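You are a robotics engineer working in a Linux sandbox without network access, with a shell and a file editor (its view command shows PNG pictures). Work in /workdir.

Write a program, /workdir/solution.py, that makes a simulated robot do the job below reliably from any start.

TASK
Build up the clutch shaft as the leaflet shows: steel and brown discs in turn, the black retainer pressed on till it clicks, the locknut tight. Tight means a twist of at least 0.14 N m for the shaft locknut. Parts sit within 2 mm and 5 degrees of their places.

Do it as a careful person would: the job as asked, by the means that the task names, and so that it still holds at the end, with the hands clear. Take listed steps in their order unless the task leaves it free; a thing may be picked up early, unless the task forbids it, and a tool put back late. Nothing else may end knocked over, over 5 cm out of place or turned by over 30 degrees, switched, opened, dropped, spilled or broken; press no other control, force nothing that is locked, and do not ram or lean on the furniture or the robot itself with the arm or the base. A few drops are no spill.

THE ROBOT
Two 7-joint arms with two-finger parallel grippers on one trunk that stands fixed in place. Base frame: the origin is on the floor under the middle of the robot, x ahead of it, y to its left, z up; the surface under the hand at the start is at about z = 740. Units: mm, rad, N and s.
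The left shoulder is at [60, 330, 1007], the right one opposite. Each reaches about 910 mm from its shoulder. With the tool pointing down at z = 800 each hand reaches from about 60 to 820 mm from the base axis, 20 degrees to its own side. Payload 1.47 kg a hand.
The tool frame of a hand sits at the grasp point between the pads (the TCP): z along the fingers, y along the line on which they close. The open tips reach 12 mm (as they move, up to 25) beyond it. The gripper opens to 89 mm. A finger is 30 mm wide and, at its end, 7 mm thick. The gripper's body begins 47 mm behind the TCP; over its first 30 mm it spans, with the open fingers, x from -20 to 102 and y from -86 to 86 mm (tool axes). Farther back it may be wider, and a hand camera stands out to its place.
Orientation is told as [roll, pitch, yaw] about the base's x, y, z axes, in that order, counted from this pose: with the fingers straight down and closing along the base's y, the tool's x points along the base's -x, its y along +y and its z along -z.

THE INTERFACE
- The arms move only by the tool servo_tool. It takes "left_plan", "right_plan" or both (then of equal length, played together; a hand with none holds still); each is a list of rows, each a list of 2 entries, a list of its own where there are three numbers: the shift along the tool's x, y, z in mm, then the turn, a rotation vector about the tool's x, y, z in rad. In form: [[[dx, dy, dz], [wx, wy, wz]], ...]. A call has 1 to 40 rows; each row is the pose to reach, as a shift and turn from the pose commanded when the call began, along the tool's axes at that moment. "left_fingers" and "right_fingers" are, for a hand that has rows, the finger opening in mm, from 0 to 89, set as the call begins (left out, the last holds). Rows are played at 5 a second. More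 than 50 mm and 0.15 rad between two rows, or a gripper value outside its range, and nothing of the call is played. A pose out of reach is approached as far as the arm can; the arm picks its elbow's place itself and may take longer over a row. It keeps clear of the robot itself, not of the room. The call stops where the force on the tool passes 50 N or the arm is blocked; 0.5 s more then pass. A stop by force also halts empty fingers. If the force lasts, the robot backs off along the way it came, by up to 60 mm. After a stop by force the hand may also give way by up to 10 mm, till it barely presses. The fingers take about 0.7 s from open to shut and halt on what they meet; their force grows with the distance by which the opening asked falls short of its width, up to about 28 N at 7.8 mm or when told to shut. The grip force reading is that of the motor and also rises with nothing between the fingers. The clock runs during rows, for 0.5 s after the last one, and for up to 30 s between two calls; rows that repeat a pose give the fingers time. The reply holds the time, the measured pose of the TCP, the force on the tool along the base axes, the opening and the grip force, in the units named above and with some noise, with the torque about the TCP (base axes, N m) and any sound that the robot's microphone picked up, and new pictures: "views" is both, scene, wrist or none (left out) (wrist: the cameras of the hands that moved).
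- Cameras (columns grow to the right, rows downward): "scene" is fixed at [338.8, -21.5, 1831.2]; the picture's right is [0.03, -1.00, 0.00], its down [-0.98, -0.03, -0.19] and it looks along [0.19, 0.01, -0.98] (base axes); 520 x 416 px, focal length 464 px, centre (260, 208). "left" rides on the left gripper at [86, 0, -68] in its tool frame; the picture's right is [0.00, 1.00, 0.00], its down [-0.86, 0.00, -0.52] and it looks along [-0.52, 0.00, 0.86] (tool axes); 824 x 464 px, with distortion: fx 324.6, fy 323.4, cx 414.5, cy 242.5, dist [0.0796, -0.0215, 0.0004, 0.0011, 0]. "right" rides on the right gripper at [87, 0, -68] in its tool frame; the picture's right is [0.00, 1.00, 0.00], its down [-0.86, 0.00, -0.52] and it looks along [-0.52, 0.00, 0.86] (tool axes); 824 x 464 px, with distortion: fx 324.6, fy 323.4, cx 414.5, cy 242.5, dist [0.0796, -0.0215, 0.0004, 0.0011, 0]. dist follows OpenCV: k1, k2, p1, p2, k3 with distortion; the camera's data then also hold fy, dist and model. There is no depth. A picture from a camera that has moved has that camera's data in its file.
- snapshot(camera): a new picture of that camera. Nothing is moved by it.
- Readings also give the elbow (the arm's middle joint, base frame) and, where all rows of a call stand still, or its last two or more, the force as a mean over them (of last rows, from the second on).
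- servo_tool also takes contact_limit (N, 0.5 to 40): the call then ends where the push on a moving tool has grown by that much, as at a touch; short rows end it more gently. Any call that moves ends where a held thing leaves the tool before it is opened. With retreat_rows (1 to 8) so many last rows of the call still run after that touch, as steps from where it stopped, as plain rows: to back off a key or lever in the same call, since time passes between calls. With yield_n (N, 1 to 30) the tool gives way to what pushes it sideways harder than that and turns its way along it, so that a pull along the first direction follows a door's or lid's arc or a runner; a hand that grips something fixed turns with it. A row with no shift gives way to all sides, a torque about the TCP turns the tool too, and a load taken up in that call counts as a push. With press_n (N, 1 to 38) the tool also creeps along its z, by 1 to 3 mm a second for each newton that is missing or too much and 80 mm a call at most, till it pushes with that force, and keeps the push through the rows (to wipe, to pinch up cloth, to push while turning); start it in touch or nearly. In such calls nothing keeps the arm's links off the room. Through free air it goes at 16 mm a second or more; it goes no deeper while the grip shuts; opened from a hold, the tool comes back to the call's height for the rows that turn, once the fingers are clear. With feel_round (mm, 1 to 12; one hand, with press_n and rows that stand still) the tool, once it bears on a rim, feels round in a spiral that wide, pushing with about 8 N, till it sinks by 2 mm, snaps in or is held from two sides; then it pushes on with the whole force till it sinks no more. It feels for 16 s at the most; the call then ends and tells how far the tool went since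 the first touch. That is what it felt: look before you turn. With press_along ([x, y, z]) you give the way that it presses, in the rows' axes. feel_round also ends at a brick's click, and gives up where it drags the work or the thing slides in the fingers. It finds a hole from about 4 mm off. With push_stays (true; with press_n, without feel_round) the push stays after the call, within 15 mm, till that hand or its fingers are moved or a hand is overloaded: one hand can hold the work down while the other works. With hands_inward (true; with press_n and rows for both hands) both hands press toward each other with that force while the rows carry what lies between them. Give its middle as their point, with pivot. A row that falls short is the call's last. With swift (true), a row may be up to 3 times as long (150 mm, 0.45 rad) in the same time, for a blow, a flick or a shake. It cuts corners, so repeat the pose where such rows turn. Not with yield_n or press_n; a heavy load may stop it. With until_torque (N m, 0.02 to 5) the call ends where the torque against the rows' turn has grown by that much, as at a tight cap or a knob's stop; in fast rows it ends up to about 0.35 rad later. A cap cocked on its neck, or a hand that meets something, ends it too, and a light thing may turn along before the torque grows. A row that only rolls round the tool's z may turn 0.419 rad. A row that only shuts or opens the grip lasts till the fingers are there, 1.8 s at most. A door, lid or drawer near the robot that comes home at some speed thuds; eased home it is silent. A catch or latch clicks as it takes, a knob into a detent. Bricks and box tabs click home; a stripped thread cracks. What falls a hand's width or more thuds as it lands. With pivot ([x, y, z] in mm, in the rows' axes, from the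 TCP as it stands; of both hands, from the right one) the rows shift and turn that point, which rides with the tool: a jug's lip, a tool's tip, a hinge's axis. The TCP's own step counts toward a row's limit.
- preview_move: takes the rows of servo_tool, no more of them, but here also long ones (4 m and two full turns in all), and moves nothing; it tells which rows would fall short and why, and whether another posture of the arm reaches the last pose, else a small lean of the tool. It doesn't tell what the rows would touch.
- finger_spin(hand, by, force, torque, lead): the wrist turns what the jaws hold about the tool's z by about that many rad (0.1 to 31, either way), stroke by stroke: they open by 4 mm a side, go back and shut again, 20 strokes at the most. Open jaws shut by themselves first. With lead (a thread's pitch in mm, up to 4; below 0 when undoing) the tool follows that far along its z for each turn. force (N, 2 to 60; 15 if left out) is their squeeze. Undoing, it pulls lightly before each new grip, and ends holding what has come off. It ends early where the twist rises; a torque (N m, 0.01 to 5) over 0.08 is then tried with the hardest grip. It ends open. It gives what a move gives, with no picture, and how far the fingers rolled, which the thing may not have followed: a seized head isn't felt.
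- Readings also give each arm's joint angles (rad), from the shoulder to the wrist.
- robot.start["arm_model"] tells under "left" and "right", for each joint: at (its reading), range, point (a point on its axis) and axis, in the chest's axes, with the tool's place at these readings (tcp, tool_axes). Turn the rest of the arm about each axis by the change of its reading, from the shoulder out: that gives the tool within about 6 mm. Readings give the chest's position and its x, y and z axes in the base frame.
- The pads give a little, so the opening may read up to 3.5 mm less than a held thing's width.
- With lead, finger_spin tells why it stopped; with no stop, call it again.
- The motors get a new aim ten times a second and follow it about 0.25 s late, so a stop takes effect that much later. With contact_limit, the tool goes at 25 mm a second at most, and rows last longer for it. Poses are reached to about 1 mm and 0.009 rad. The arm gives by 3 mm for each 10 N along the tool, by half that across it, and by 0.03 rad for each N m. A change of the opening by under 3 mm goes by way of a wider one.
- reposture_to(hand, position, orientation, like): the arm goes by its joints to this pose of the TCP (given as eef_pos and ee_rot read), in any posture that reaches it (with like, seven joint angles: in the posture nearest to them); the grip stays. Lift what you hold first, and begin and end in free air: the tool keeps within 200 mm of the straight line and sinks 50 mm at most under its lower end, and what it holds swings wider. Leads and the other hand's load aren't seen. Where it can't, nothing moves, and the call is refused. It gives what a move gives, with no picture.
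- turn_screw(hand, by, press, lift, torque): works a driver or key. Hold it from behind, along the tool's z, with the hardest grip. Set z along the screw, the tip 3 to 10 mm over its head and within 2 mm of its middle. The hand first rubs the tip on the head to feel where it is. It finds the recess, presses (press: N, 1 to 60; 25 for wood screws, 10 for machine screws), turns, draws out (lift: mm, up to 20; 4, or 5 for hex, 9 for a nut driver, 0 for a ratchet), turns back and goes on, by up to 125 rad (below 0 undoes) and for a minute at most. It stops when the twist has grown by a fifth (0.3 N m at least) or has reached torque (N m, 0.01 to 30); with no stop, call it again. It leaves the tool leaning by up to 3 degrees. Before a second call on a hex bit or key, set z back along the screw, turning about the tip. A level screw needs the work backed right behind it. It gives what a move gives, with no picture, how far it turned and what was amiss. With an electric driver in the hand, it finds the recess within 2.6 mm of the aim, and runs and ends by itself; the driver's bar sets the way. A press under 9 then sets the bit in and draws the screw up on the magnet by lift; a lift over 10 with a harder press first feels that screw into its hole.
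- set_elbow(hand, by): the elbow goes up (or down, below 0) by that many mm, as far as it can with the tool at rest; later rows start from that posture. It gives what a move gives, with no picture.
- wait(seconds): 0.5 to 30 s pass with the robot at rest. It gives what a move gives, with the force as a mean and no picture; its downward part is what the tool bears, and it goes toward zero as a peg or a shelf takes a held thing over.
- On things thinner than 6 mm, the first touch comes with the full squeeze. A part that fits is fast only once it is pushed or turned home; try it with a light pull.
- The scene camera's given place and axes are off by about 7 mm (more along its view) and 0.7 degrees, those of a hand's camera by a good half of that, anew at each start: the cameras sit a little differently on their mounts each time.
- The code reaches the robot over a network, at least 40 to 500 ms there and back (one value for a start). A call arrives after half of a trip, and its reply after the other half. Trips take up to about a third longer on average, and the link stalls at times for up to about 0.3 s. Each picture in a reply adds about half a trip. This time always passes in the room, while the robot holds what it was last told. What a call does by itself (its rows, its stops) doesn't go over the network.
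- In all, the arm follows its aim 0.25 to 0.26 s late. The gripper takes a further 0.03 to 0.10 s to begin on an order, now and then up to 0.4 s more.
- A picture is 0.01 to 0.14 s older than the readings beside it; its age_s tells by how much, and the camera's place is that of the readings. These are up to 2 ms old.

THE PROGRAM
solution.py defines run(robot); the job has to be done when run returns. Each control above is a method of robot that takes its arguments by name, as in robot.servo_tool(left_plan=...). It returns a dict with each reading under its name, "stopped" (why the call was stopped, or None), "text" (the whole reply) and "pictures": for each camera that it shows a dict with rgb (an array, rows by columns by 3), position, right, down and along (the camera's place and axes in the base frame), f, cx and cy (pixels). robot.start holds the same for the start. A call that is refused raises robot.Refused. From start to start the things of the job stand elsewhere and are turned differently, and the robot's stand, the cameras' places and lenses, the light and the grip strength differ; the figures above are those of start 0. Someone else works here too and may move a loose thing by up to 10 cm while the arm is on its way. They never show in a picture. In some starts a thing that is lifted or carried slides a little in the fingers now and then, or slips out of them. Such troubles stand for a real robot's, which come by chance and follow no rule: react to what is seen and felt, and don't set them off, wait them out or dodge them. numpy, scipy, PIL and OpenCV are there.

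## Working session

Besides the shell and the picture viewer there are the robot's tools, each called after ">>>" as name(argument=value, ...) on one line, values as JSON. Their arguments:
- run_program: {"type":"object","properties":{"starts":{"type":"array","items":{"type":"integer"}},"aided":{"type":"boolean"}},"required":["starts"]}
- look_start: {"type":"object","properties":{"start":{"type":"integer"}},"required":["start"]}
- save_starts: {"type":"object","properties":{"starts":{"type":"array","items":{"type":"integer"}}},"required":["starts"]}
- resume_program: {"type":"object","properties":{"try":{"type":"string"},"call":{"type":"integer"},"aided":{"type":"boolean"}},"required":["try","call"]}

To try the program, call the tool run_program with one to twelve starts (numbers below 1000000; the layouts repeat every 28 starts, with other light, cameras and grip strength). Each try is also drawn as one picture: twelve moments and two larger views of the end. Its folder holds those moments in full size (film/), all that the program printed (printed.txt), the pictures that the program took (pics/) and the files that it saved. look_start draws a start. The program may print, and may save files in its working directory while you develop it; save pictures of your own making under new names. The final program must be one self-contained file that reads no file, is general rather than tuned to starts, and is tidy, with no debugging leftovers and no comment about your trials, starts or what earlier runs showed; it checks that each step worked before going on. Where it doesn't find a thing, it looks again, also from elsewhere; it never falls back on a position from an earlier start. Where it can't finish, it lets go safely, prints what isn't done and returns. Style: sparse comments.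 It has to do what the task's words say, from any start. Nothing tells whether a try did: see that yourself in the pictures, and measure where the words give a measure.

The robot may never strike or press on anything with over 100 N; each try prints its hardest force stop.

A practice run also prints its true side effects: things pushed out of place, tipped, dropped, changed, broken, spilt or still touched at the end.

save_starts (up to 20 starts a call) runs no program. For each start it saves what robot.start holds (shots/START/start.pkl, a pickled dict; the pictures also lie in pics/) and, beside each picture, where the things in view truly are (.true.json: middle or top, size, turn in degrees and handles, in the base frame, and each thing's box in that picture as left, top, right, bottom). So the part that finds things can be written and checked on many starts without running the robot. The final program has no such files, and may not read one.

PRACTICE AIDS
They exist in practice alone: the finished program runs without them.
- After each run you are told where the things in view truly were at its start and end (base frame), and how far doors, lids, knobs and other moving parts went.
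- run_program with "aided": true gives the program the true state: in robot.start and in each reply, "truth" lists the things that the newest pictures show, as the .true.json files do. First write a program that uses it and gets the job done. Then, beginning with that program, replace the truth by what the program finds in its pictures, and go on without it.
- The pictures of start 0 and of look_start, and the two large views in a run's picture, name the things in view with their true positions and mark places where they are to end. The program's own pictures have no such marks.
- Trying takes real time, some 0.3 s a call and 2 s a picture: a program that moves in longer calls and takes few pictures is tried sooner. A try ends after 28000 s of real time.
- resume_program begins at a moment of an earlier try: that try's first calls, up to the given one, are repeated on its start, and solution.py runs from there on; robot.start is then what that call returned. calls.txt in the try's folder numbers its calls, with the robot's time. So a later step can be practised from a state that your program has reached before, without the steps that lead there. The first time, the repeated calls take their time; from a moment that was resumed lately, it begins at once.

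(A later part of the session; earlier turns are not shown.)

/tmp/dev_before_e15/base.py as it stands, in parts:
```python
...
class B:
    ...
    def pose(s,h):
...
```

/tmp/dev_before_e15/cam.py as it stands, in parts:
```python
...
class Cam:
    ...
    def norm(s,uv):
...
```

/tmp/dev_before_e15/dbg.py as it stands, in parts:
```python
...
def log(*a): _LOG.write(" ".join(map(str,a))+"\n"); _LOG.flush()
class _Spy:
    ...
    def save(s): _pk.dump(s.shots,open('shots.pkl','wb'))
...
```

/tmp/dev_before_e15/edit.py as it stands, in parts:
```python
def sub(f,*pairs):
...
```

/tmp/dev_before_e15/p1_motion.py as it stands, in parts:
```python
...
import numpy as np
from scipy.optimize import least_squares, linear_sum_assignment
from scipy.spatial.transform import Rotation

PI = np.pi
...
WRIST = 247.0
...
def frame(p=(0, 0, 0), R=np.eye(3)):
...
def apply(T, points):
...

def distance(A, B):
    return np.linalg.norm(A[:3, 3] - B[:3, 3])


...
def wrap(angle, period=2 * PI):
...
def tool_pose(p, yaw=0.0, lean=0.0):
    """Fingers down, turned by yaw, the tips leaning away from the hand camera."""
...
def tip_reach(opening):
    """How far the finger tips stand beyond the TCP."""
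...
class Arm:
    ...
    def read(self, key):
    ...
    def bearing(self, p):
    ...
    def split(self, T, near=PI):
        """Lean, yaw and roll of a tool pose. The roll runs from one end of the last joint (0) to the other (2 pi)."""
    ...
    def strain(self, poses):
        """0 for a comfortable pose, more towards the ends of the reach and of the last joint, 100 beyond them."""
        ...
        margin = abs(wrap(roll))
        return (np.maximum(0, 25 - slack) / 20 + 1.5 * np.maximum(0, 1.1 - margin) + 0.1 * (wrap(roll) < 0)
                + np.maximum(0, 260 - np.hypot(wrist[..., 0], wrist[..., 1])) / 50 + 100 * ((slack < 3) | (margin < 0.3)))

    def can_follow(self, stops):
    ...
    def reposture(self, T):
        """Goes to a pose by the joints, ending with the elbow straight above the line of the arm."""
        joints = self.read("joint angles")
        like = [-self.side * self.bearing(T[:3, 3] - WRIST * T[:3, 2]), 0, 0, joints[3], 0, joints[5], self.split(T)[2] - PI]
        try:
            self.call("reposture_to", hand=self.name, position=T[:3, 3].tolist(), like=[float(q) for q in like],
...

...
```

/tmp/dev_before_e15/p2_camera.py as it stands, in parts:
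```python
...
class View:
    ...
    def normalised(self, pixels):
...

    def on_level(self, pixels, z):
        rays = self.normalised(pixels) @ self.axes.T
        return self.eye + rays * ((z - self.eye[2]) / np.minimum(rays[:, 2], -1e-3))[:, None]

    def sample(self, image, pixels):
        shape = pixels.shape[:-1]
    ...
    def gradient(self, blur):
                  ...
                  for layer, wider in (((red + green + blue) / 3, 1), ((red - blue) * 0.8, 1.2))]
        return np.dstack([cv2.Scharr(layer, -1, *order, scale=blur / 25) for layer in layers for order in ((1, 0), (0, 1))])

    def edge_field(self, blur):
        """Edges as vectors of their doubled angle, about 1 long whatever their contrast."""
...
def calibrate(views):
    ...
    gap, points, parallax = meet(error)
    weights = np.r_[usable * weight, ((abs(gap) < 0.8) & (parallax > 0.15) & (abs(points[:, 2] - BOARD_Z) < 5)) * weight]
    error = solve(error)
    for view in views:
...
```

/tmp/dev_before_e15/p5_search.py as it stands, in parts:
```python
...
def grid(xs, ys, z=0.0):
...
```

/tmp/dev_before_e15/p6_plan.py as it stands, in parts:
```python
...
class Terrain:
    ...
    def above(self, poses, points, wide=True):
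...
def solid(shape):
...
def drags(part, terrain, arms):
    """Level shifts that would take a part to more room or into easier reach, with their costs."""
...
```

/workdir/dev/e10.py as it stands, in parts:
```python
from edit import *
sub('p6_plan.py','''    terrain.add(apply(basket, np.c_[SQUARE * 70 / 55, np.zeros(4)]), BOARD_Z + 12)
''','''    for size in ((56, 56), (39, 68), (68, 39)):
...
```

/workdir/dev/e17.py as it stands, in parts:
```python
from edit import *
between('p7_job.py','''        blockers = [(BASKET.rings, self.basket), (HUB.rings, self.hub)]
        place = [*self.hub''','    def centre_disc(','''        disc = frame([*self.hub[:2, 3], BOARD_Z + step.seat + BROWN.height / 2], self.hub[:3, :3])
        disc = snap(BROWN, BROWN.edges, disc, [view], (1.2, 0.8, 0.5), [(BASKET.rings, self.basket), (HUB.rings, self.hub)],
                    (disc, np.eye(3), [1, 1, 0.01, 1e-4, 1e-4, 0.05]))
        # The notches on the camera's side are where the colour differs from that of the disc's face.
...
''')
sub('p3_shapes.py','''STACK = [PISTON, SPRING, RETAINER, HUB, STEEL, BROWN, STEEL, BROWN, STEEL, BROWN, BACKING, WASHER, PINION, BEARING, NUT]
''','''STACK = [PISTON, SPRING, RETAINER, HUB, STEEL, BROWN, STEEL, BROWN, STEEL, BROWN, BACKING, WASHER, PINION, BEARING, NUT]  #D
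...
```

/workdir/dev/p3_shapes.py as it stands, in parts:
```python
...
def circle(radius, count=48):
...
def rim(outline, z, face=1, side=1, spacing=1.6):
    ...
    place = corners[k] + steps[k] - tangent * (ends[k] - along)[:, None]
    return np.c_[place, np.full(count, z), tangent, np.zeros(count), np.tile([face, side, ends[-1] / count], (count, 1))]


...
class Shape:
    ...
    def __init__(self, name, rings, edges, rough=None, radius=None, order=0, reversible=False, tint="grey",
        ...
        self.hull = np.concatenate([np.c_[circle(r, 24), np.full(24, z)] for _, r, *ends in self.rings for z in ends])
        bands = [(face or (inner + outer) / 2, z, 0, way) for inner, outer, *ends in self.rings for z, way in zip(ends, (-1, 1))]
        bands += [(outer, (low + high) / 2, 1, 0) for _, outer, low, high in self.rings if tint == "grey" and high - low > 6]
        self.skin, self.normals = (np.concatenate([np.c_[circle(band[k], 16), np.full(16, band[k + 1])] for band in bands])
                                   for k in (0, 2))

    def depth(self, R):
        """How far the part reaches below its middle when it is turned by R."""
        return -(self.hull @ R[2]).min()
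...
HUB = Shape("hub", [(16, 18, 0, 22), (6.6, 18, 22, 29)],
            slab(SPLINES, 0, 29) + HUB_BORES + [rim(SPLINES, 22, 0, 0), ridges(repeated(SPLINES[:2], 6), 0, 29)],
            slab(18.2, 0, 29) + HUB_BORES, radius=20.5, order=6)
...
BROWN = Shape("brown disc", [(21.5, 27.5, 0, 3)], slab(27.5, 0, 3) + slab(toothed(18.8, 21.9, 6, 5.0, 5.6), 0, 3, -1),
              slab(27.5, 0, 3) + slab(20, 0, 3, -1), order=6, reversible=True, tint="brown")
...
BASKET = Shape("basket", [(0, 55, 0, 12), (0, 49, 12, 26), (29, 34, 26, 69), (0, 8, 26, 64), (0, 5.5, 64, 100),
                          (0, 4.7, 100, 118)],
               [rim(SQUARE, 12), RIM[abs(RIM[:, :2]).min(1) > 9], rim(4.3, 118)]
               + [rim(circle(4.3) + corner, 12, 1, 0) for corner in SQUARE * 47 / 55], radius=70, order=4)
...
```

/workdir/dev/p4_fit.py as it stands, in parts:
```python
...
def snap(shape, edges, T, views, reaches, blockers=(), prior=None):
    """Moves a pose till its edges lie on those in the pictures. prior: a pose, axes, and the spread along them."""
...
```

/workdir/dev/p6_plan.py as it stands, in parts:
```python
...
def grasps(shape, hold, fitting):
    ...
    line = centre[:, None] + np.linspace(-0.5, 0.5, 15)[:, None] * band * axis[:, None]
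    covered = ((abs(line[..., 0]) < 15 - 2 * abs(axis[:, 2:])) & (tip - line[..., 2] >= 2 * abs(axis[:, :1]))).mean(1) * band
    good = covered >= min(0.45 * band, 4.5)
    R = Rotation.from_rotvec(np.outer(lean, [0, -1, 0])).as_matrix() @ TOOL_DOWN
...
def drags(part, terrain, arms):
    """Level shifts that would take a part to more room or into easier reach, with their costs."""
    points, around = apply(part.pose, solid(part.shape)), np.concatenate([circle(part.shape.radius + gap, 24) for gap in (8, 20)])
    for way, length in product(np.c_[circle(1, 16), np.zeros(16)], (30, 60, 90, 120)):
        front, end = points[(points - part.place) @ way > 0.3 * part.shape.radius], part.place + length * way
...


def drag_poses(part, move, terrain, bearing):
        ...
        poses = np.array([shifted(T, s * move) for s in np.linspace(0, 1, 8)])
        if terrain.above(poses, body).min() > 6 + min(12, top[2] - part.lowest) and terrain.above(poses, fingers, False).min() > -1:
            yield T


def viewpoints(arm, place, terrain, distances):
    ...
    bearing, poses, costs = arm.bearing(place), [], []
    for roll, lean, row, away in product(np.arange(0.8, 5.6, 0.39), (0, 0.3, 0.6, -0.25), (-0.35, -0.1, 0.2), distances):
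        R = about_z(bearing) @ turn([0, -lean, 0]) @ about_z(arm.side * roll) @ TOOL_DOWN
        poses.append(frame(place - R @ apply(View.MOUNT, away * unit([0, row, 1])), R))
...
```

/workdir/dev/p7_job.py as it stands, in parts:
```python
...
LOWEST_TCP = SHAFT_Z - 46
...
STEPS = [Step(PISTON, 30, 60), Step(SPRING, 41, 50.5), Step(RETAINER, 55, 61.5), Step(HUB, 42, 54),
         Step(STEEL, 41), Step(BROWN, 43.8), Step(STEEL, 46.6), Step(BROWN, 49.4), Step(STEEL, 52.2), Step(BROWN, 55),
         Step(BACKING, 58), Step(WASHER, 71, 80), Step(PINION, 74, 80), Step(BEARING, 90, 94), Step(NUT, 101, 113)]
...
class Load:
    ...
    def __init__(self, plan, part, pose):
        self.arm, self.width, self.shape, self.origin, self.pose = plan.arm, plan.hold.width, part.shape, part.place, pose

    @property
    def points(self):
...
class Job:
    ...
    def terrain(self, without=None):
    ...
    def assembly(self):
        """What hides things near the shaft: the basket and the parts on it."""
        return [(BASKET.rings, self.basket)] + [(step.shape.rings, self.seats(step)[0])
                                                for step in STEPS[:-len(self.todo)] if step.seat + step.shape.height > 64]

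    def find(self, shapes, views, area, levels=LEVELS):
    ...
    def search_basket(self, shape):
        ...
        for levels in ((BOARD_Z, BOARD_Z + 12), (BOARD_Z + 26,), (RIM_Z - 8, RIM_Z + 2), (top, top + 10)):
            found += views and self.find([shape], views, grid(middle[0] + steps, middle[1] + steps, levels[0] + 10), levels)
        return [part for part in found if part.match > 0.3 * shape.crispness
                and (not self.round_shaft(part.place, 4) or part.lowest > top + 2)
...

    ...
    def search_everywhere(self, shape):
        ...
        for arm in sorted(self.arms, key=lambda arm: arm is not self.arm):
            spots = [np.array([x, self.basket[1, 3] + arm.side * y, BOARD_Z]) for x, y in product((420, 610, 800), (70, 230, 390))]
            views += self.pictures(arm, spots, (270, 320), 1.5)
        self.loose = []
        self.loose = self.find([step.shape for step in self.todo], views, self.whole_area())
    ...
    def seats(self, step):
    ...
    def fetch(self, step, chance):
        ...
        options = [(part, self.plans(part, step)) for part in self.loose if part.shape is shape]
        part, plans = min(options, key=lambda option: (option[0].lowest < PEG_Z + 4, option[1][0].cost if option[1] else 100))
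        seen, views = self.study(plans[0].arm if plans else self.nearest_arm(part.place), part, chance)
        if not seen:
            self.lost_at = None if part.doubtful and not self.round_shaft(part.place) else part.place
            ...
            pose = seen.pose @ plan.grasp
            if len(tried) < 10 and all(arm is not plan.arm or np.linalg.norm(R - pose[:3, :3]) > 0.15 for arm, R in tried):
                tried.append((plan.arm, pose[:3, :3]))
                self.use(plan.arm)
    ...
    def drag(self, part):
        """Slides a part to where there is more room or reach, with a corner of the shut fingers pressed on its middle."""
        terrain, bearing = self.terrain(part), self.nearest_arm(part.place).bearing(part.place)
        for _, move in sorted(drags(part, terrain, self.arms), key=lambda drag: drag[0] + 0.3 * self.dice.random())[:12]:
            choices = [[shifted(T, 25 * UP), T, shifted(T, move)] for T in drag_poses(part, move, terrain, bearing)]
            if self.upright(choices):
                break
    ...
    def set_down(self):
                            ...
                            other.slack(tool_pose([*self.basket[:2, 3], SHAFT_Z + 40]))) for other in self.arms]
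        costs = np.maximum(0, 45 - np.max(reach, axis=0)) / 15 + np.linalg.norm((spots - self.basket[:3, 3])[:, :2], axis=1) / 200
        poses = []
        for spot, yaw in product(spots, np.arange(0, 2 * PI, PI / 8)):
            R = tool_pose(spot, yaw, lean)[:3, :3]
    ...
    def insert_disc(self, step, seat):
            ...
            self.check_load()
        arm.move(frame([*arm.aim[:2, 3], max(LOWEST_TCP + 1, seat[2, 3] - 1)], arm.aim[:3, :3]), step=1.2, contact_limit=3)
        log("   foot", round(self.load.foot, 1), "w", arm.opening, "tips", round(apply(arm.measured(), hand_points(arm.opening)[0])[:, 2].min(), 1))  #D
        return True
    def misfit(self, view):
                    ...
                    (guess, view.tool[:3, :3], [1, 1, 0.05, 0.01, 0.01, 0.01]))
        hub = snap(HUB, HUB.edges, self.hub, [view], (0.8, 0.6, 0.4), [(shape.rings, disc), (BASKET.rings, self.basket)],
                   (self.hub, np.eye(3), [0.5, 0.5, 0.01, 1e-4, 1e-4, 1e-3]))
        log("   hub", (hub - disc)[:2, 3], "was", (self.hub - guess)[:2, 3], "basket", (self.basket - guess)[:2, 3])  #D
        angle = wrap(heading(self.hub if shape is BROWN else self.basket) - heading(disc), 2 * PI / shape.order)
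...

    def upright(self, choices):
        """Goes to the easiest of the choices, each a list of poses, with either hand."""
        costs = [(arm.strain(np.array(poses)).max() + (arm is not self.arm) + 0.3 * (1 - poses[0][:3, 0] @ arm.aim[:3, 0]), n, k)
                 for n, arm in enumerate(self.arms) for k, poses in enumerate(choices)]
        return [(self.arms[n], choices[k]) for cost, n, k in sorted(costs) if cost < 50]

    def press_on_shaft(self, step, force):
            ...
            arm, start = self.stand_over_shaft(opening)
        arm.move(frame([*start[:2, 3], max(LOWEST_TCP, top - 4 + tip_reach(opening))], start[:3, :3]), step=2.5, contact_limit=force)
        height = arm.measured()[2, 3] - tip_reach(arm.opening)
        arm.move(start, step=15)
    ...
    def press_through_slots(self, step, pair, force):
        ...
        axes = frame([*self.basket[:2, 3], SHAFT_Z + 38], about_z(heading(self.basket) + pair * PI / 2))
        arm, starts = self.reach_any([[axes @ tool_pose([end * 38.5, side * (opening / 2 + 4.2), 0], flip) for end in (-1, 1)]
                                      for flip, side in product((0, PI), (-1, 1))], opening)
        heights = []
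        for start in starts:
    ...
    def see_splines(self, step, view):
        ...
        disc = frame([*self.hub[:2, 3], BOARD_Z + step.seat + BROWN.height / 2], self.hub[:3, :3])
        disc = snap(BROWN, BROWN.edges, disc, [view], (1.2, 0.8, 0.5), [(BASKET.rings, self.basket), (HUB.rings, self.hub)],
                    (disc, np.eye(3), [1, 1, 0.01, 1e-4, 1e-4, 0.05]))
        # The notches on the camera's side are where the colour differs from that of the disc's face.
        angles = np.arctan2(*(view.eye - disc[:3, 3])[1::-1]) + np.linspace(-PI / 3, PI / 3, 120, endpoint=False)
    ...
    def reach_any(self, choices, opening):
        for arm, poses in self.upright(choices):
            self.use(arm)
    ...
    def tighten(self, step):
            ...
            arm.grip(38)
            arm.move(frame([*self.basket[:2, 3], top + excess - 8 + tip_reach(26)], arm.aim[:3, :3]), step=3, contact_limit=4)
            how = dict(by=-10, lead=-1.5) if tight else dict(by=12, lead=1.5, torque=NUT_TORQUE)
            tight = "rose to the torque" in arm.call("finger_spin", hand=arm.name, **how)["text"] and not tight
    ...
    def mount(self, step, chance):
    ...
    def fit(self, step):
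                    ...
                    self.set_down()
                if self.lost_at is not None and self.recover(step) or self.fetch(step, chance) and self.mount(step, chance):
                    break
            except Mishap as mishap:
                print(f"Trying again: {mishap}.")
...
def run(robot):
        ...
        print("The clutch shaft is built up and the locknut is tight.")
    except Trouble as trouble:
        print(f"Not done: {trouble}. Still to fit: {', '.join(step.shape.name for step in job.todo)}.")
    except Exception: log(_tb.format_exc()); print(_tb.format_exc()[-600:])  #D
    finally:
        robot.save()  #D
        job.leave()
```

```bash
cd /workdir/dev; cp -r /workdir/dev /tmp/dev_before_e18; grep -n "least_squares\|linear_sum_assignment\|on_level" p[0-9]_*.py dbg.py
cat > e18.py <<'EOF'
from edit import *
sub('p1_motion.py',
"from scipy.optimize import least_squares, linear_sum_assignment\n", "",
'''        return (np.maximum(0, 25 - slack) / 20 + 1.5 * np.maximum(0, 1.1 - margin) + 0.1 * (wrap(roll) < 0)
                + np.maximum(0, 260 - np.hypot(wrist[..., 0], wrist[..., 1])) / 50 + 100 * ((slack < 3) | (margin < 0.3)))
''','''        folded = np.maximum(0, 260 - np.hypot(wrist[..., 0], wrist[..., 1]))
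        return (np.maximum(0, 25 - slack) / 20 + 1.5 * np.maximum(0, 1.1 - margin) + 0.1 * (wrap(roll) < 0)
                + folded / 50 + 100 * ((slack < 3) | (margin < 0.3)))
''',
'''        joints = self.read("joint angles")
        like = [-self.side * self.bearing(T[:3, 3] - WRIST * T[:3, 2]), 0, 0, joints[3], 0, joints[5], self.split(T)[2] - PI]
''','''        joints, bearing = self.read("joint angles"), self.bearing(T[:3, 3] - WRIST * T[:3, 2])
        like = [-self.side * bearing, 0, 0, joints[3], 0, joints[5], self.split(T)[2] - PI]
''')
sub('p2_camera.py',
'''    def on_level(self, pixels, z):
        rays = self.normalised(pixels) @ self.axes.T
        return self.eye + rays * ((z - self.eye[2]) / np.minimum(rays[:, 2], -1e-3))[:, None]

''','',
'''        return np.dstack([cv2.Scharr(layer, -1, *order, scale=blur / 25) for layer in layers for order in ((1, 0), (0, 1))])
''','''        return np.dstack([cv2.Scharr(layer, -1, *order, scale=blur / 25)
                          for layer in layers for order in ((1, 0), (0, 1))])
''',
'''    weights = np.r_[usable * weight, ((abs(gap) < 0.8) & (parallax > 0.15) & (abs(points[:, 2] - BOARD_Z) < 5)) * weight]
''','''    on_board = (abs(gap) < 0.8) & (parallax > 0.15) & (abs(points[:, 2] - BOARD_Z) < 5)
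    weights = np.r_[usable * weight, on_board * weight]
''')
sub('p3_shapes.py',
'''    return np.c_[place, np.full(count, z), tangent, np.zeros(count), np.tile([face, side, ends[-1] / count], (count, 1))]
''','''    return np.c_[place, np.full(count, z), tangent, np.tile([0, face, side, ends[-1] / count], (count, 1))]
''',
'''        bands = [(face or (inner + outer) / 2, z, 0, way) for inner, outer, *ends in self.rings for z, way in zip(ends, (-1, 1))]
        bands += [(outer, (low + high) / 2, 1, 0) for _, outer, low, high in self.rings if tint == "grey" and high - low > 6]
        self.skin, self.normals = (np.concatenate([np.c_[circle(band[k], 16), np.full(16, band[k + 1])] for band in bands])
                                   for k in (0, 2))
''','''        bands = [(face or (inner + outer) / 2, z, 0, way)
                 for inner, outer, *ends in self.rings for z, way in zip(ends, (-1, 1))]
        bands += [(outer, (low + high) / 2, 1, 0)
                  for _, outer, low, high in self.rings if tint == "grey" and high - low > 6]
        self.skin = np.concatenate([np.c_[circle(r, 16), np.full(16, z)] for r, z, _, _ in bands])
        self.normals = np.concatenate([np.c_[circle(out, 16), np.full(16, up)] for _, _, out, up in bands])
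''')
sub('p6_plan.py',
'''    covered = ((abs(line[..., 0]) < 15 - 2 * abs(axis[:, 2:])) & (tip - line[..., 2] >= 2 * abs(axis[:, :1]))).mean(1) * band
''','''    on_pad = (abs(line[..., 0]) < 15 - 2 * abs(axis[:, 2:])) & (tip - line[..., 2] >= 2 * abs(axis[:, :1]))
    covered = on_pad.mean(1) * band
''',
'''    points, around = apply(part.pose, solid(part.shape)), np.concatenate([circle(part.shape.radius + gap, 24) for gap in (8, 20)])
''','''    points = apply(part.pose, solid(part.shape))
    around = np.concatenate([circle(part.shape.radius + gap, 24) for gap in (8, 20)])
''',
'''        if terrain.above(poses, body).min() > 6 + min(12, top[2] - part.lowest) and terrain.above(poses, fingers, False).min() > -1:
''','''        if (terrain.above(poses, body).min() > 6 + min(12, top[2] - part.lowest)
                and terrain.above(poses, fingers, False).min() > -1):
''',
'''    for roll, lean, row, away in product(np.arange(0.8, 5.6, 0.39), (0, 0.3, 0.6, -0.25), (-0.35, -0.1, 0.2), distances):
''','''    rolls = np.arange(0.8, 5.6, 0.39)
    for roll, lean, row, away in product(rolls, (0, 0.3, 0.6, -0.25), (-0.35, -0.1, 0.2), distances):
''')
sub('p7_job.py',
'''        self.arm, self.width, self.shape, self.origin, self.pose = plan.arm, plan.hold.width, part.shape, part.place, pose
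''','''        self.arm, self.width, self.pose = plan.arm, plan.hold.width, pose
        self.shape, self.origin = part.shape, part.place
''',
'''        return [(BASKET.rings, self.basket)] + [(step.shape.rings, self.seats(step)[0])
                                                for step in STEPS[:-len(self.todo)] if step.seat + step.shape.height > 64]
''','''        tall = [step for step in STEPS[:-len(self.todo)] if step.seat + step.shape.height > 64]
        return [(BASKET.rings, self.basket)] + [(step.shape.rings, self.seats(step)[0]) for step in tall]
''',
'''            found += views and self.find([shape], views, grid(middle[0] + steps, middle[1] + steps, levels[0] + 10), levels)
''','''            area = grid(middle[0] + steps, middle[1] + steps, levels[0] + 10)
            found += views and self.find([shape], views, area, levels)
''',
'''            spots = [np.array([x, self.basket[1, 3] + arm.side * y, BOARD_Z]) for x, y in product((420, 610, 800), (70, 230, 390))]
''','''            spots = [np.array([x, self.basket[1, 3] + arm.side * y, BOARD_Z])
                     for x, y in product((420, 610, 800), (70, 230, 390))]
''',
'''        part, plans = min(options, key=lambda option: (option[0].lowest < PEG_Z + 4, option[1][0].cost if option[1] else 100))
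''','''        part, plans = min(options, key=lambda option: (option[0].lowest < PEG_Z + 4,
                                                       option[1][0].cost if option[1] else 100))
''',
'''            if len(tried) < 10 and all(arm is not plan.arm or np.linalg.norm(R - pose[:3, :3]) > 0.15 for arm, R in tried):
''','''            novel = all(arm is not plan.arm or np.linalg.norm(R - pose[:3, :3]) > 0.15 for arm, R in tried)
            if novel and len(tried) < 10:
''',
'''        """Slides a part to where there is more room or reach, with a corner of the shut fingers pressed on its middle."""
''','''        """Slides a part to more room or into reach, with a corner of the shut fingers pressed on its middle."""
''',
'''        for _, move in sorted(drags(part, terrain, self.arms), key=lambda drag: drag[0] + 0.3 * self.dice.random())[:12]:
''','''        ranked = sorted(drags(part, terrain, self.arms), key=lambda drag: drag[0] + 0.3 * self.dice.random())
        for _, move in ranked[:12]:
''',
'''        costs = np.maximum(0, 45 - np.max(reach, axis=0)) / 15 + np.linalg.norm((spots - self.basket[:3, 3])[:, :2], axis=1) / 200
''','''        costs = np.maximum(0, 45 - np.max(reach, axis=0)) / 15
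        costs += np.linalg.norm((spots - self.basket[:3, 3])[:, :2], axis=1) / 200
''',
'''        arm.move(frame([*arm.aim[:2, 3], max(LOWEST_TCP + 1, seat[2, 3] - 1)], arm.aim[:3, :3]), step=1.2, contact_limit=3)
''','''        arm.move(at_height(arm.aim, max(LOWEST_TCP + 1, seat[2, 3] - 1)), step=1.2, contact_limit=3)
''',
'''        hub = snap(HUB, HUB.edges, self.hub, [view], (0.8, 0.6, 0.4), [(shape.rings, disc), (BASKET.rings, self.basket)],
                   (self.hub, np.eye(3), [0.5, 0.5, 0.01, 1e-4, 1e-4, 1e-3]))
''','''        blockers = [(shape.rings, disc), (BASKET.rings, self.basket)]
        hub = snap(HUB, HUB.edges, self.hub, [view], (0.8, 0.6, 0.4), blockers,
                   (self.hub, np.eye(3), [0.5, 0.5, 0.01, 1e-4, 1e-4, 1e-3]))
''',
'''        """Goes to the easiest of the choices, each a list of poses, with either hand."""
        costs = [(arm.strain(np.array(poses)).max() + (arm is not self.arm) + 0.3 * (1 - poses[0][:3, 0] @ arm.aim[:3, 0]), n, k)
                 for n, arm in enumerate(self.arms) for k, poses in enumerate(choices)]
''','''        """The choices, each a list of poses, with the arms that can take them; the easiest first."""
        costs = [(arm.strain(np.array(poses)).max() + (arm is not self.arm)
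                  + 0.3 * (1 - poses[0][:3, 0] @ arm.aim[:3, 0]), n, k)
                 for n, arm in enumerate(self.arms) for k, poses in enumerate(choices)]
''',
'''    def upright(self, choices):''','''    def reachable(self, choices):''',
'''            if self.upright(choices):''','''            if self.reachable(choices):''',
'''        for arm, poses in self.upright(choices):''','''        for arm, poses in self.reachable(choices):''',
'''        arm.move(frame([*start[:2, 3], max(LOWEST_TCP, top - 4 + tip_reach(opening))], start[:3, :3]), step=2.5, contact_limit=force)
''','''        arm.move(at_height(start, max(LOWEST_TCP, top - 4 + tip_reach(opening))), step=2.5, contact_limit=force)
''',
'''        arm, starts = self.reach_any([[axes @ tool_pose([end * 38.5, side * (opening / 2 + 4.2), 0], flip) for end in (-1, 1)]
                                      for flip, side in product((0, PI), (-1, 1))], opening)
''','''        choices = [[axes @ tool_pose([end * 38.5, side * (opening / 2 + 4.2), 0], flip) for end in (-1, 1)]
                   for flip, side in product((0, PI), (-1, 1))]
        arm, starts = self.reach_any(choices, opening)
''',
'''        disc = snap(BROWN, BROWN.edges, disc, [view], (1.2, 0.8, 0.5), [(BASKET.rings, self.basket), (HUB.rings, self.hub)],
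                    (disc, np.eye(3), [1, 1, 0.01, 1e-4, 1e-4, 0.05]))
''','''        blockers = [(BASKET.rings, self.basket), (HUB.rings, self.hub)]
        disc = snap(BROWN, BROWN.edges, disc, [view], (1.2, 0.8, 0.5), blockers,
                    (disc, np.eye(3), [1, 1, 0.01, 1e-4, 1e-4, 0.05]))
''',
'''            arm.move(frame([*self.basket[:2, 3], top + excess - 8 + tip_reach(26)], arm.aim[:3, :3]), step=3, contact_limit=4)
''','''            round_nut = frame([*self.basket[:2, 3], top + excess - 8 + tip_reach(26)], arm.aim[:3, :3])
            arm.move(round_nut, step=3, contact_limit=4)
''',
'''                if self.lost_at is not None and self.recover(step) or self.fetch(step, chance) and self.mount(step, chance):
                    break
''','''                if self.lost_at is not None and self.recover(step):
                    break
                if self.fetch(step, chance) and self.mount(step, chance):
                    break
''',
'''    except Trouble as trouble:
        print(f"Not done: {trouble}. Still to fit: {', '.join(step.shape.name for step in job.todo)}.")
    except Exception: log(_tb.format_exc()); print(_tb.format_exc()[-600:])  #D
    finally:
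        robot.save()  #D
        job.leave()
''','''    except Exception as trouble:
        print(f"Not done: {trouble}. Still to fit: {', '.join(step.shape.name for step in job.todo)}.")
        log(_tb.format_exc()); print(_tb.format_exc()[-600:])  #D
    robot.save()  #D
    job.leave()
''')
sub('p1_motion.py','''def distance(A, B):''','''def at_height(T, z):
    return frame([*T[:2, 3], z], T[:3, :3])


def distance(A, B):''')
EOF
python e18.py && ./build.sh final && awk 'length>120' ../solution.py; grep -n "log(\|compare(\|dump(\|#D\|#F" ../solution.py | grep -v "np.log"; python -m pyflakes ../solution.py 2>&1 | head; cat p4_fit.py p5_search.py
```

```text
p1_motion.py:9:from scipy.optimize import least_squares, linear_sum_assignment
p2_camera.py:41:    def on_level(self, pixels, z):
2001 ../solution.py
python3.13: No module named pyflakes


# ---------------------------------------------------------------- fitting shapes to pictures

CAMERA_SWAY = 0.35


def outline(shape, edges, poses, view, blockers=()):
    """The edges of a shape in several poses as a view sees them: points, pixels, normals and visible lengths."""
    R, p = poses[:, :3, :3], poses[:, None, :3, 3]
    eye = (view.eye - p) @ R
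    points, tangents = (np.broadcast_to(edges[:, k:k + 3], (len(poses), len(edges), 3)) for k in (0, 3))
    face, side, length = edges[:, 6:].T
    ray = eye - points
    wall_shows = (ray[..., 0] * edges[:, 4] - ray[..., 1] * edges[:, 3]) * side > 0
    weight = np.maximum(np.clip(4 * face * unit(ray)[..., 2] - 0.4, 0, 1), wall_shows * (side > 0))
    weight = np.maximum(weight, wall_shows * np.clip(4 * abs(unit(ray)[..., 2]) - 0.4, 0, 1))
    weight = np.maximum(weight, (face == 0) * np.clip(3.5 - 5 * abs(unit(ray)[..., 2]), 0, 1)) * length
    away, towards = np.hypot(eye[..., 0], eye[..., 1]), np.arctan2(eye[..., 1], eye[..., 0])
    for _, radius, low, high in shape.rings:
        count = int((high - low) / 3)
        if count > 1 and radius < 40:
            z = np.tile(low + (np.arange(count) + 0.5) * (high - low) / count, 2)
            angle = towards + np.arccos(radius / np.maximum(away, radius)) * np.repeat([-1, 1], count)
            flank = np.stack([radius * np.cos(angle), radius * np.sin(angle), z + 0 * angle], -1)
            points, tangents = np.concatenate([points, flank], 1), np.concatenate([tangents, 0 * flank + UP], 1)
            weight = np.concatenate([weight, (away > radius) * np.full(2 * count, (high - low) / count)], 1)
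    weight = weight * ~hidden(points, eye, shape.rings)
    points, tangents = points @ R.swapaxes(1, 2) + p, tangents @ R.swapaxes(1, 2)
    for rings, T in blockers:
        weight = weight * ~hidden(apply(inverse(T), points), apply(inverse(T), view.eye), rings)
    pixels = view.project(points)
    step = (view.project(points + 0.2 * tangents) - pixels) / 0.2
    weight = weight * np.linalg.norm(step, axis=-1) * view.sample(view.clear, pixels)
    return points, pixels, unit(step)[..., ::-1] * [1, -1], weight


def support(shape, edges, poses, views, blur=0, shifts=np.zeros((1, 3)), blockers=()):
    """Edge length (px) that the pictures confirm, and the length that should show, for each pose and shift."""
    found, expected = np.zeros((len(poses), len(shifts))), np.zeros((len(poses), 1))
    centre = poses[:, :3, 3].mean(0)
    for view in views:
        _, pixels, normal, weight = outline(shape, edges, poses, view, blockers)
        owner, k = np.nonzero(weight)
        if not len(k):
            continue
        moves = (view.project(centre + shifts) - view.project(centre)).astype(np.float32)
        field = view.edges(blur * view.scale(centre), pixels[owner, k, None].astype(np.float32) + moves)
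        nx, ny = normal[owner, k].T
        doubled = (np.c_[nx * nx - ny * ny, 2 * nx * ny] * weight[owner, k, None]).astype(np.float32)
        agreement = field[..., 0] * doubled[:, :1] + field[..., 1] * doubled[:, 1:]
        owners, firsts = np.unique(owner, return_index=True)
        found[owners] += np.add.reduceat(agreement, firsts)
        expected[:, 0] += weight.sum(1)
    return found, expected


def nearest_edges(view, pixels, normal, span, blur=0):
    """How far along its normal each pixel is from an edge, and how sure that edge is."""
    offsets = np.linspace(-1.6 * span, 1.6 * span, 25)
    field = view.slopes(max(blur, span / 3.5), pixels[:, None] + offsets[:, None] * normal[:, None])
    strength = np.linalg.norm(np.einsum("nkcd,nd->nkc", field.reshape(*field.shape[:2], 2, 2), normal), axis=2)
    aligned = (strength / (np.linalg.norm(field, axis=2) + 1e-6)) ** 4
    peak = (strength[:, 1:-1] >= strength[:, :-2]) & (strength[:, 1:-1] > strength[:, 2:])
    merit = peak * (np.sqrt(strength) * aligned * np.exp(-0.5 * (offsets / span) ** 2))[:, 1:-1]
    n, k = np.arange(len(merit)), merit.argmax(1) + 1
    a, b, c = strength[n, k - 1], strength[n, k], strength[n, k + 1]
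    gap = offsets[k] + (offsets[1] - offsets[0]) * np.clip((a - c) / (2 * (a - 2 * b + c) - 1e-9), -0.5, 0.5)
    return gap, (merit.max(1) > 0) * aligned[n, k] * b / (b + 0.02)


def snap(shape, edges, T, views, reaches, blockers=(), prior=None):
    """Moves a pose till its edges lie on those in the pictures. prior: a pose, axes, and the spread along them."""
    size = 6 + 2 * len(views)
    sway = np.zeros((len(views), 2))
    for reach in reaches:
        rows = []
        for n, view in enumerate(views):
            points, pixels, normal, weight = (v[0] for v in outline(shape, edges, T[None], view, blockers))
            points, pixels, normal, weight = (v[weight > 0] for v in (points, pixels, normal, weight))
            if len(weight) < 4:
                continue
            scale = view.scale(T[:3, 3])
            span = max(1.2, reach * scale)
            gap, sure = nearest_edges(view, pixels + sway[n] * scale, normal, span,
                                      shape.grain * scale * (edges is shape.rough and shape.grain > 1))
            slope = np.stack([((view.project(points + 0.1 * e) - pixels) * normal).sum(1) / 0.1 for e in np.eye(3)], 1)
            row = np.zeros((len(gap), size))
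            row[:, :6], row[:, 6 + 2 * n:8 + 2 * n] = np.c_[slope, np.cross(points - T[:3, 3], slope)], normal * scale
            rows.append(np.c_[row, gap, np.full(len(gap), 0.45 * span), sure * weight / 8])
        if not rows:
            break
        rows = np.concatenate(rows)
        J, (gap, slack, weight) = rows[:, :size], rows[:, size:].T
        firm = CAMERA_SWAY ** -2 if len(views) > 1 else 1e4
        stiffness = np.diag([0.01] * 3 + [3.0] * 3 + [firm] * (size - 6))
        pull = np.r_[np.zeros(6), -firm * sway.ravel()]
        if shape.radius < 40 and (not shape.order or edges is shape.rough):
            stiffness[3:6, 3:6] += 1e6 * np.outer(T[:3, 2], T[:3, 2])
        if prior is not None:
            guess, axes, spread = prior
            axes = np.kron(np.eye(2), axes)
            firmness = axes @ np.diag(np.array(spread, float) ** -2) @ axes.T
            stiffness[:6, :6] += firmness
            pull[:6] = firmness @ np.r_[guess[:3, 3] - T[:3, 3], turn_vector(guess[:3, :3] @ T[:3, :3].T)]
        step = np.zeros(size)
        for _ in range(4):
            w = weight / (1 + ((gap - J @ step) / slack) ** 2) / slack ** 2
            step = np.linalg.solve(J.T @ (J * w[:, None]) + stiffness, J.T @ (w * gap) + pull)
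        T = frame(T[:3, 3] + step[:3], turn(step[3:6]) @ T[:3, :3])
        sway += step[6:].reshape(-1, 2)
    return T


def best_turn(shape, T, views, blockers, shifts):
    angles = np.linspace(0, 2 * PI / shape.order, max(8, 120 // shape.order), endpoint=False)
    poses = np.array([T @ frame(R=about_z(angle)) for angle in angles])
    found, _ = support(shape, shape.edges, poses, views, 0.35, shifts, blockers)
    k, n = np.unravel_index(found.argmax(), found.shape)
    return shifted(poses[k], shifts[n])


class Sighting:
    """A shape at a pose, with how well the pictures bear that out."""

    def __init__(self, shape, T, views, blockers=()):
        self.shape, self.pose, self.place = shape, T, T[:3, 3]
        self.tilt, self.lowest = angle_between(T[:3, 2], UP), T[2, 3] - shape.depth(T[:3, :3])
        found, expected = np.zeros(3), np.zeros(3)
        sways = np.array(list(product((0, -0.5, 0.5), repeat=2)))
        for view in views:
            _, pixels, normal, weight = (v[0] for v in outline(shape, shape.edges, T[None], view, blockers))
            angle = 2 * np.arctan2(normal[:, 1], normal[:, 0])
            field = view.edges(0, pixels + view.scale(self.place) * sways[:, None])
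            agreement = weight * (field[..., 0] * np.cos(angle) + field[..., 1] * np.sin(angle))
            main = np.angle(weight @ np.exp(1j * angle))
            sector = np.round((angle - main) * 3 / (2 * PI)).astype(int) % 3
            found += np.bincount(sector, agreement[agreement.sum(1).argmax()], 3)
            expected += np.bincount(sector, weight, 3)
        self.length = expected.sum()
        self.match = (found.sum() / (self.length + 30) + (found / (expected + 10)).min()) / 2
        self.doubtful = bool(views) and self.match < 0.42 * shape.crispness


def polish(shape, T, views, blockers=(), prior=None):
    T = snap(shape, shape.rough, T, views, (2.5, 1.8, 1.2), blockers, prior)
    if shape.reversible and T[2, 2] < 0:
        T = T @ frame(R=turn([PI, 0, 0]))
    if shape.order:
        steps = (0, -1.2, 1.2) if shape.grain > 1 else (0,)
        T = best_turn(shape, T, views, blockers, np.array(list(product(steps, repeat=3))))
    return Sighting(shape, snap(shape, shape.edges, T, views, (1.2, 0.8, 0.5, 0.4), blockers, prior), views, blockers)


# ---------------------------------------------------------------- finding things

# Colours as the logarithms of red and of blue over green, against the grey of the table.
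TINTS = {"grey": (0.02, -0.05), "black": (0.0, 0.0), "wood": (0.19, -0.28), "green": (-0.38, -0.35),
         "brown": (0.37, -0.46), "brass": (0.2, -0.54), "blue": (-0.42, 0.48)}


def table_colour(views):
    colours = np.concatenate([view.colours(6 * np.argwhere(view.clear.T[::6, ::6])) + view.grey for view in views])
    grey = np.array([0.0, 0.0, -0.03])
    for within in (0.16, 0.1):
        grey = np.median(colours[np.linalg.norm(colours[:, 1:] - grey[1:], axis=1) < within], axis=0)
    return grey


def colour_fits(shape, T, views, blockers=()):
    samples, points, normals = [], apply(T, shape.skin), shape.normals @ T[:3, :3].T
    for view in views:
        pixels, rays = view.project(points), unit(view.eye - points)
        facing = (rays * normals).sum(1)
        # Bright steel shows its own colour only where it does not mirror the board.
        seen = (facing > 0.2) & (view.sample(view.clear, pixels) > 0) & (
            (2 * facing * normals[:, 2] - rays[:, 2] > 0.1) | (shape.tint != "grey"))
        for rings, place in [(shape.rings, T), *blockers]:
            seen &= ~hidden(apply(inverse(place), points), apply(inverse(place), view.eye), rings)
        samples.append(view.colours(pixels)[seen])
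    samples = np.concatenate(samples)
    if len(samples) < 4:
        return False
    names = np.array(list(TINTS))
    nearest = names[np.linalg.norm(samples[:, None, 1:] - list(TINTS.values()), axis=2).argmin(1)]
    light = np.median(samples[:, 0])
    if shape.tint == "black":
        return np.isin(nearest, ("grey", "black")).mean() > 0.5 and light < -0.3
    if shape.tint == "grey":
        return np.isin(nearest, ("grey", "black")).mean() > 0.5 and light > (-0.5 if shape is STEEL else -0.9)
    return (nearest == shape.tint).mean() > 0.3


def grid(xs, ys, z=0.0):
    return np.stack([*np.meshgrid(xs, ys, indexing="ij"), np.full((len(xs), len(ys)), z)], -1)


def roundness(views, points, inner, outer):
    """For a grid of points: how well the edges between two distances from each run all the way round it."""
    pitch = points[1, 0, 0] - points[0, 0, 0]
    steps = np.arange(-int(outer / pitch), int(outer / pitch) + 1) * pitch
    x, y = np.meshgrid(steps, steps, indexing="ij")
    radius, angle = np.hypot(x, y), np.arctan2(y, x)
    band = ((radius >= inner) & (radius <= outer)) / np.maximum(radius, 1)
    band /= band.sum()
    total, weights = 0, 0.05
    for view in views:
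        pixels = view.project(points)
        field = view.edges(0.8, pixels)
        normal = np.sqrt(field[..., 0] + 1j * field[..., 1])
        slope = [normal.real * step[..., 0] + normal.imag * step[..., 1] for step in np.gradient(pixels, axis=(0, 1))]
        level = (abs(normal) ** 2 * np.exp(2j * np.arctan2(slope[1], slope[0]))).astype(np.complex64)
        seen = cv2.filter2D(view.sample(view.clear, pixels).astype(np.float32), -1, band)
        weight = seen ** 4 * (300 / np.linalg.norm(points - view.eye, axis=2)) ** 3
        total, weights = total + level * weight, weights + weight
    level = (total / weights).astype(np.complex64)
    sectors = []
    for k in range(6):
        kernel = 6 * band * (abs(wrap(angle - k * PI / 3)) < PI / 6)
        sectors.append(cv2.filter2D(level.real.copy(), -1, kernel * np.cos(2 * angle))
                       + cv2.filter2D(level.imag.copy(), -1, kernel * np.sin(2 * angle)))
    return cv2.GaussianBlur(np.sort(sectors, axis=0)[:4].mean(0), (0, 0), 1)


def round_spots(views, points, inner, outer, count, free=True):
    score = np.max([roundness(views, points + lift * UP, inner, outer) for lift in (-8, 6)], axis=0)
    window = np.ones((2 * int(0.6 * outer / (points[1, 0, 0] - points[0, 0, 0])) + 1,) * 2)
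    peaks = (score >= cv2.dilate(score, window)) & (score > 0) & free
    return points[peaks][np.argsort(-score[peaks])][:count]


def views_of(place, radius, views, count=4):
    """The views that show a place best."""
    ring = place + np.c_[circle(radius, 12), np.zeros(12)]
    worth = [view.sample(view.clear, view.project(ring)).mean() ** 2 * (view.eye[2] - place[2]) ** 0.5
             / np.linalg.norm(view.eye - place) ** 1.5 for view in views]
    return [views[k] for k in np.argsort(worth)[::-1][:count] if worth[k] > 0.35 * max(worth)]


def attitudes(most):
    """Ways to lie, about 15 degrees apart, tilted by at most so many degrees."""
    turns = []
    for tilt in np.radians(np.arange(0, most + 1, 15)):
        count = max(1, int(round(22 * np.sin(tilt))))
        turns += [about_z(2 * PI * k / count) @ turn([tilt, 0, 0]) for k in range(count)]
    return turns


def merit(sighting):
    return (sighting.match / sighting.shape.crispness - 0.15) * np.sqrt(sighting.length)


def best_of(shape, poses, views, shifts, tries, blockers=(), prior=None):
    """Tries all poses with all shifts roughly, and the most promising ones closely."""
    poses = np.array(poses)
    found, expected = support(shape, shape.rough, poses, views, shape.grain, shifts, blockers)
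    scores = (found - 0.2 * expected) / np.sqrt(expected + 30)
    starts = []
    for k in np.argsort(-scores.max(1)):
        T = shifted(poses[k], shifts[scores[k].argmax()])
        if all(distance(T, other) > 5 or angle_between(T[:3, 2], other[:3, 2]) > 0.4 for other in starts):
            starts.append(T)
        if len(starts) == tries:
            break
    sightings = [polish(shape, T, views, blockers, prior) for T in starts if colour_fits(shape, T, views, blockers)]
    return max((s for s in sightings if colour_fits(shape, s.pose, views, blockers)), key=merit, default=None)


def search_at(shape, place, views, levels, within=12, most=180, tries=3, blockers=()):
    """The best fit of a shape that rests near a place on one of the levels."""
    turns = attitudes(min(most, 90 if shape.reversible else 180))
    poses = [frame([*place[:2], level + shape.depth(R)], R) for R in turns for level in levels]
    steps = np.arange(-within, within + 0.1, 2.0)
    shifts = grid(steps, steps).reshape(-1, 3)
    return best_of(shape, poses, views, shifts[np.linalg.norm(shifts, axis=1) <= within + 1], tries, blockers)


def find_basket(views):
    area = grid(np.arange(330, 860, 4.0), np.arange(-480, 480, 4.0), BOARD_Z + 25)
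    steps = np.arange(-18, 19, 3.0)
    shifts, sightings = grid(steps, steps).reshape(-1, 3), []
    for spot in round_spots(views, area, 25, 60, 14):
        near = views_of(spot, 70, views, 5)
        poses = np.array([frame([*spot[:2], BOARD_Z + BASKET.height / 2], about_z(angle))
                          for angle in np.radians(np.arange(-45, 45, 5))])
        found, _ = support(BASKET, BASKET.rough, poses, near, 1.4, shifts)
        k, n = np.unravel_index(found.argmax(), found.shape)
        T = snap(BASKET, BASKET.edges, shifted(poses[k], shifts[n]), near, (3, 2, 1.2, 0.8, 0.5))
        sightings.append(Sighting(BASKET, T, near))
    return max(sightings, key=lambda s: s.match, default=None)


def find_board(basket, views):
    """The basket sits in cleats towards the near edge of the board."""
    T = frame([*apply(basket, [70, 0, 0])[:2], BOARD_Z], about_z(heading(basket)))
    return snap(BOARD, BOARD.edges, T, views, (4, 2, 1), prior=(T, np.eye(3), [2, 2, 0.01, 1e-4, 1e-4, 0.02]))


def under_leaflet(leaflet, points):
    if leaflet is None:
        return np.zeros(points.shape[:-1], bool)
    local = apply(inverse(leaflet), points)
    return (abs(local[..., 0]) < LEAFLET_SIZE[0]) & (local[..., 2] < 0)


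def overlap(a, b):
    """Whether two sightings rule each other out. One part may well lie on another."""
    gap = np.linalg.norm(a.place - b.place)
    if gap < 4 or a.shape is b.shape or b.shape is BASKET:
        return gap < 0.75 * max(a.shape.radius, b.shape.radius) + 3
    for one, other in ((a, b), (b, a)):
        points = apply(inverse(other.pose) @ one.pose, one.shape.skin)
        radius, z = np.linalg.norm(points[:, :2], axis=1), points[:, 2]
        inner, outer, low, high = other.shape.rings.T[..., None]
        if ((radius > inner) & (radius < outer) & (z > low + 1) & (z < high - 1)).any(0).mean() > 0.08:
            return True
    return gap < 0.4 * max(a.shape.radius, b.shape.radius) and a.match < b.match


def find_parts(wanted, views, area, known, leaflet, levels=LEVELS, blockers=()):
    """Looks all over an area for the wanted shapes; what is known already is left out."""
    found, wanted = [], list(wanted)
    free = ~under_leaflet(leaflet, area)
    spots = {large: round_spots(views, area, *((15, 32) if large else (5, 18)), 40, free) for large in (False, True)}
    for most, enough in ((0, 0.52), (60, 0.48), (180, 0.22)):
        sightings = []
        for shape in dict.fromkeys(wanted):
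            for spot in spots[shape.radius > 20]:
                if any(np.linalg.norm((spot - s.place)[:2]) < 0.8 * s.shape.radius + 4
                       for s in found + [s for s in known if s.shape in (shape, BASKET)]):
                    continue
                near = views_of(spot, shape.radius, views)
                if near and tint_near(shape, spot, near[0]):
                    sightings.append(search_at(shape, spot, near, levels[:2] if most else levels, 12, most,
                                               1 + most // 60, blockers))
        sightings = [s for s in sightings if s and s.match > enough * s.shape.crispness and rests(s, levels)]
        for sighting in sorted(sightings, key=merit, reverse=True):
            if sighting.shape in wanted and not any(overlap(sighting, other) for other in known + found):
                wanted.remove(sighting.shape)
                found.append(sighting)
    return found


def settled(sighting, views, blockers=()):
    """The fit again, now knowing that the part lies on the table, the board or a peg."""
    shape, T = sighting.shape, sighting.pose
    for _ in range(2):
        flat = np.sin(angle_between(T[:3, 2], UP)) < 0.12
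        R = turn(swing(T[:3, 2], UP * np.sign(T[2, 2]))) @ T[:3, :3] if flat else T[:3, :3]
        lowest = T[2, 3] - shape.depth(R)
        level = min(LEVELS if flat and shape in PEGGED else LEVELS[:2], key=lambda z: abs(z - lowest))
        if abs(level - lowest) > 4:
            return sighting
        guess = shifted(frame(T[:3, 3], R), (level - lowest) * UP)
        spread = [5, 5, 0.05, 0.004, 0.004, 0.3] if flat else [5, 5, 0.2, 0.2, 0.2, 0.3]
        T = snap(shape, shape.edges, T, views, (1.2, 0.8, 0.5, 0.4), blockers, (guess, np.eye(3), spread))
    better = Sighting(shape, T, views, blockers)
    return better if better.match > 0.85 * sighting.match else sighting


def rests(sighting, levels):
    return min(levels) - 5 < sighting.lowest < max(levels) + 6


def tint_near(shape, place, view):
    steps = np.linspace(-1, 1, 25) * (shape.radius + 6)
    colours = view.colours(view.project(place + grid(steps, steps)))
    if shape.tint == "black":
        return (colours[..., 0] < -0.3).mean() > 0.05
    return (np.linalg.norm(colours[..., 1:] - TINTS[shape.tint], axis=-1) < 0.15).mean() > 0.01
```

```bash
cd /workdir; cat > /tmp/chk.py <<'EOF'
import ast, builtins, sys, importlib.util
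src=open('/workdir/solution.py').read()
spec=importlib.util.spec_from_file_location('s','/workdir/solution.py'); m=importlib.util.module_from_spec(spec); sys.dont_write_bytecode=True; spec.loader.exec_module(m)
import symtable
def walk(t):
    for s in t.get_symbols():
        if s.is_global() and s.is_referenced() and not hasattr(m,s.get_name()) and not hasattr(builtins,s.get_name()): print('undefined',s.get_name(),t.get_name())
    for c in t.get_children(): walk(c)
walk(symtable.symtable(src,'s','exec'))
import re
tree=ast.parse(src)
for n in ast.walk(tree):
    if isinstance(n,(ast.FunctionDef,ast.ClassDef)) and len(re.findall(r'\b'+n.name+r'\b',src))<2: print('unused',n.name)
for k in vars(m):
    if k.isupper() and len(re.findall(r'\b'+k+r'\b',src))<2: print('unused',k)
attrs=set(re.findall(r'self\.(\w+)\(',src)); defs=set(re.findall(r'def (\w+)\(',src))
print('calls w/o def',attrs-defs)
EOF
python /tmp/chk.py; tail -22 solution.py
```

```text
undefined corner top
calls w/o def set()
                self.set_down()
        with suppress(Mishap):
            if self.load:
                self.arm.move(shifted(self.arm.aim, (TABLE_Z - self.load.foot) * UP), step=3, contact_limit=3)
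                self.let_go()
                self.arm.move(raised(self.arm, self.arm.aim, 940), step=15)
        for _ in range(3):
            with suppress(Mishap, Trouble):
                return self.park(self.arm)


def run(robot):
    job = Job(robot)
    try:
        job.survey()
        while job.todo:
            job.fit(job.todo[0])
            job.todo.pop(0)
        print("The clutch shaft is built up and the locknut is tight.")
    except Exception as trouble:
        print(f"Not done: {trouble}. Still to fit: {', '.join(step.shape.name for step in job.todo)}.")
    job.leave()
```

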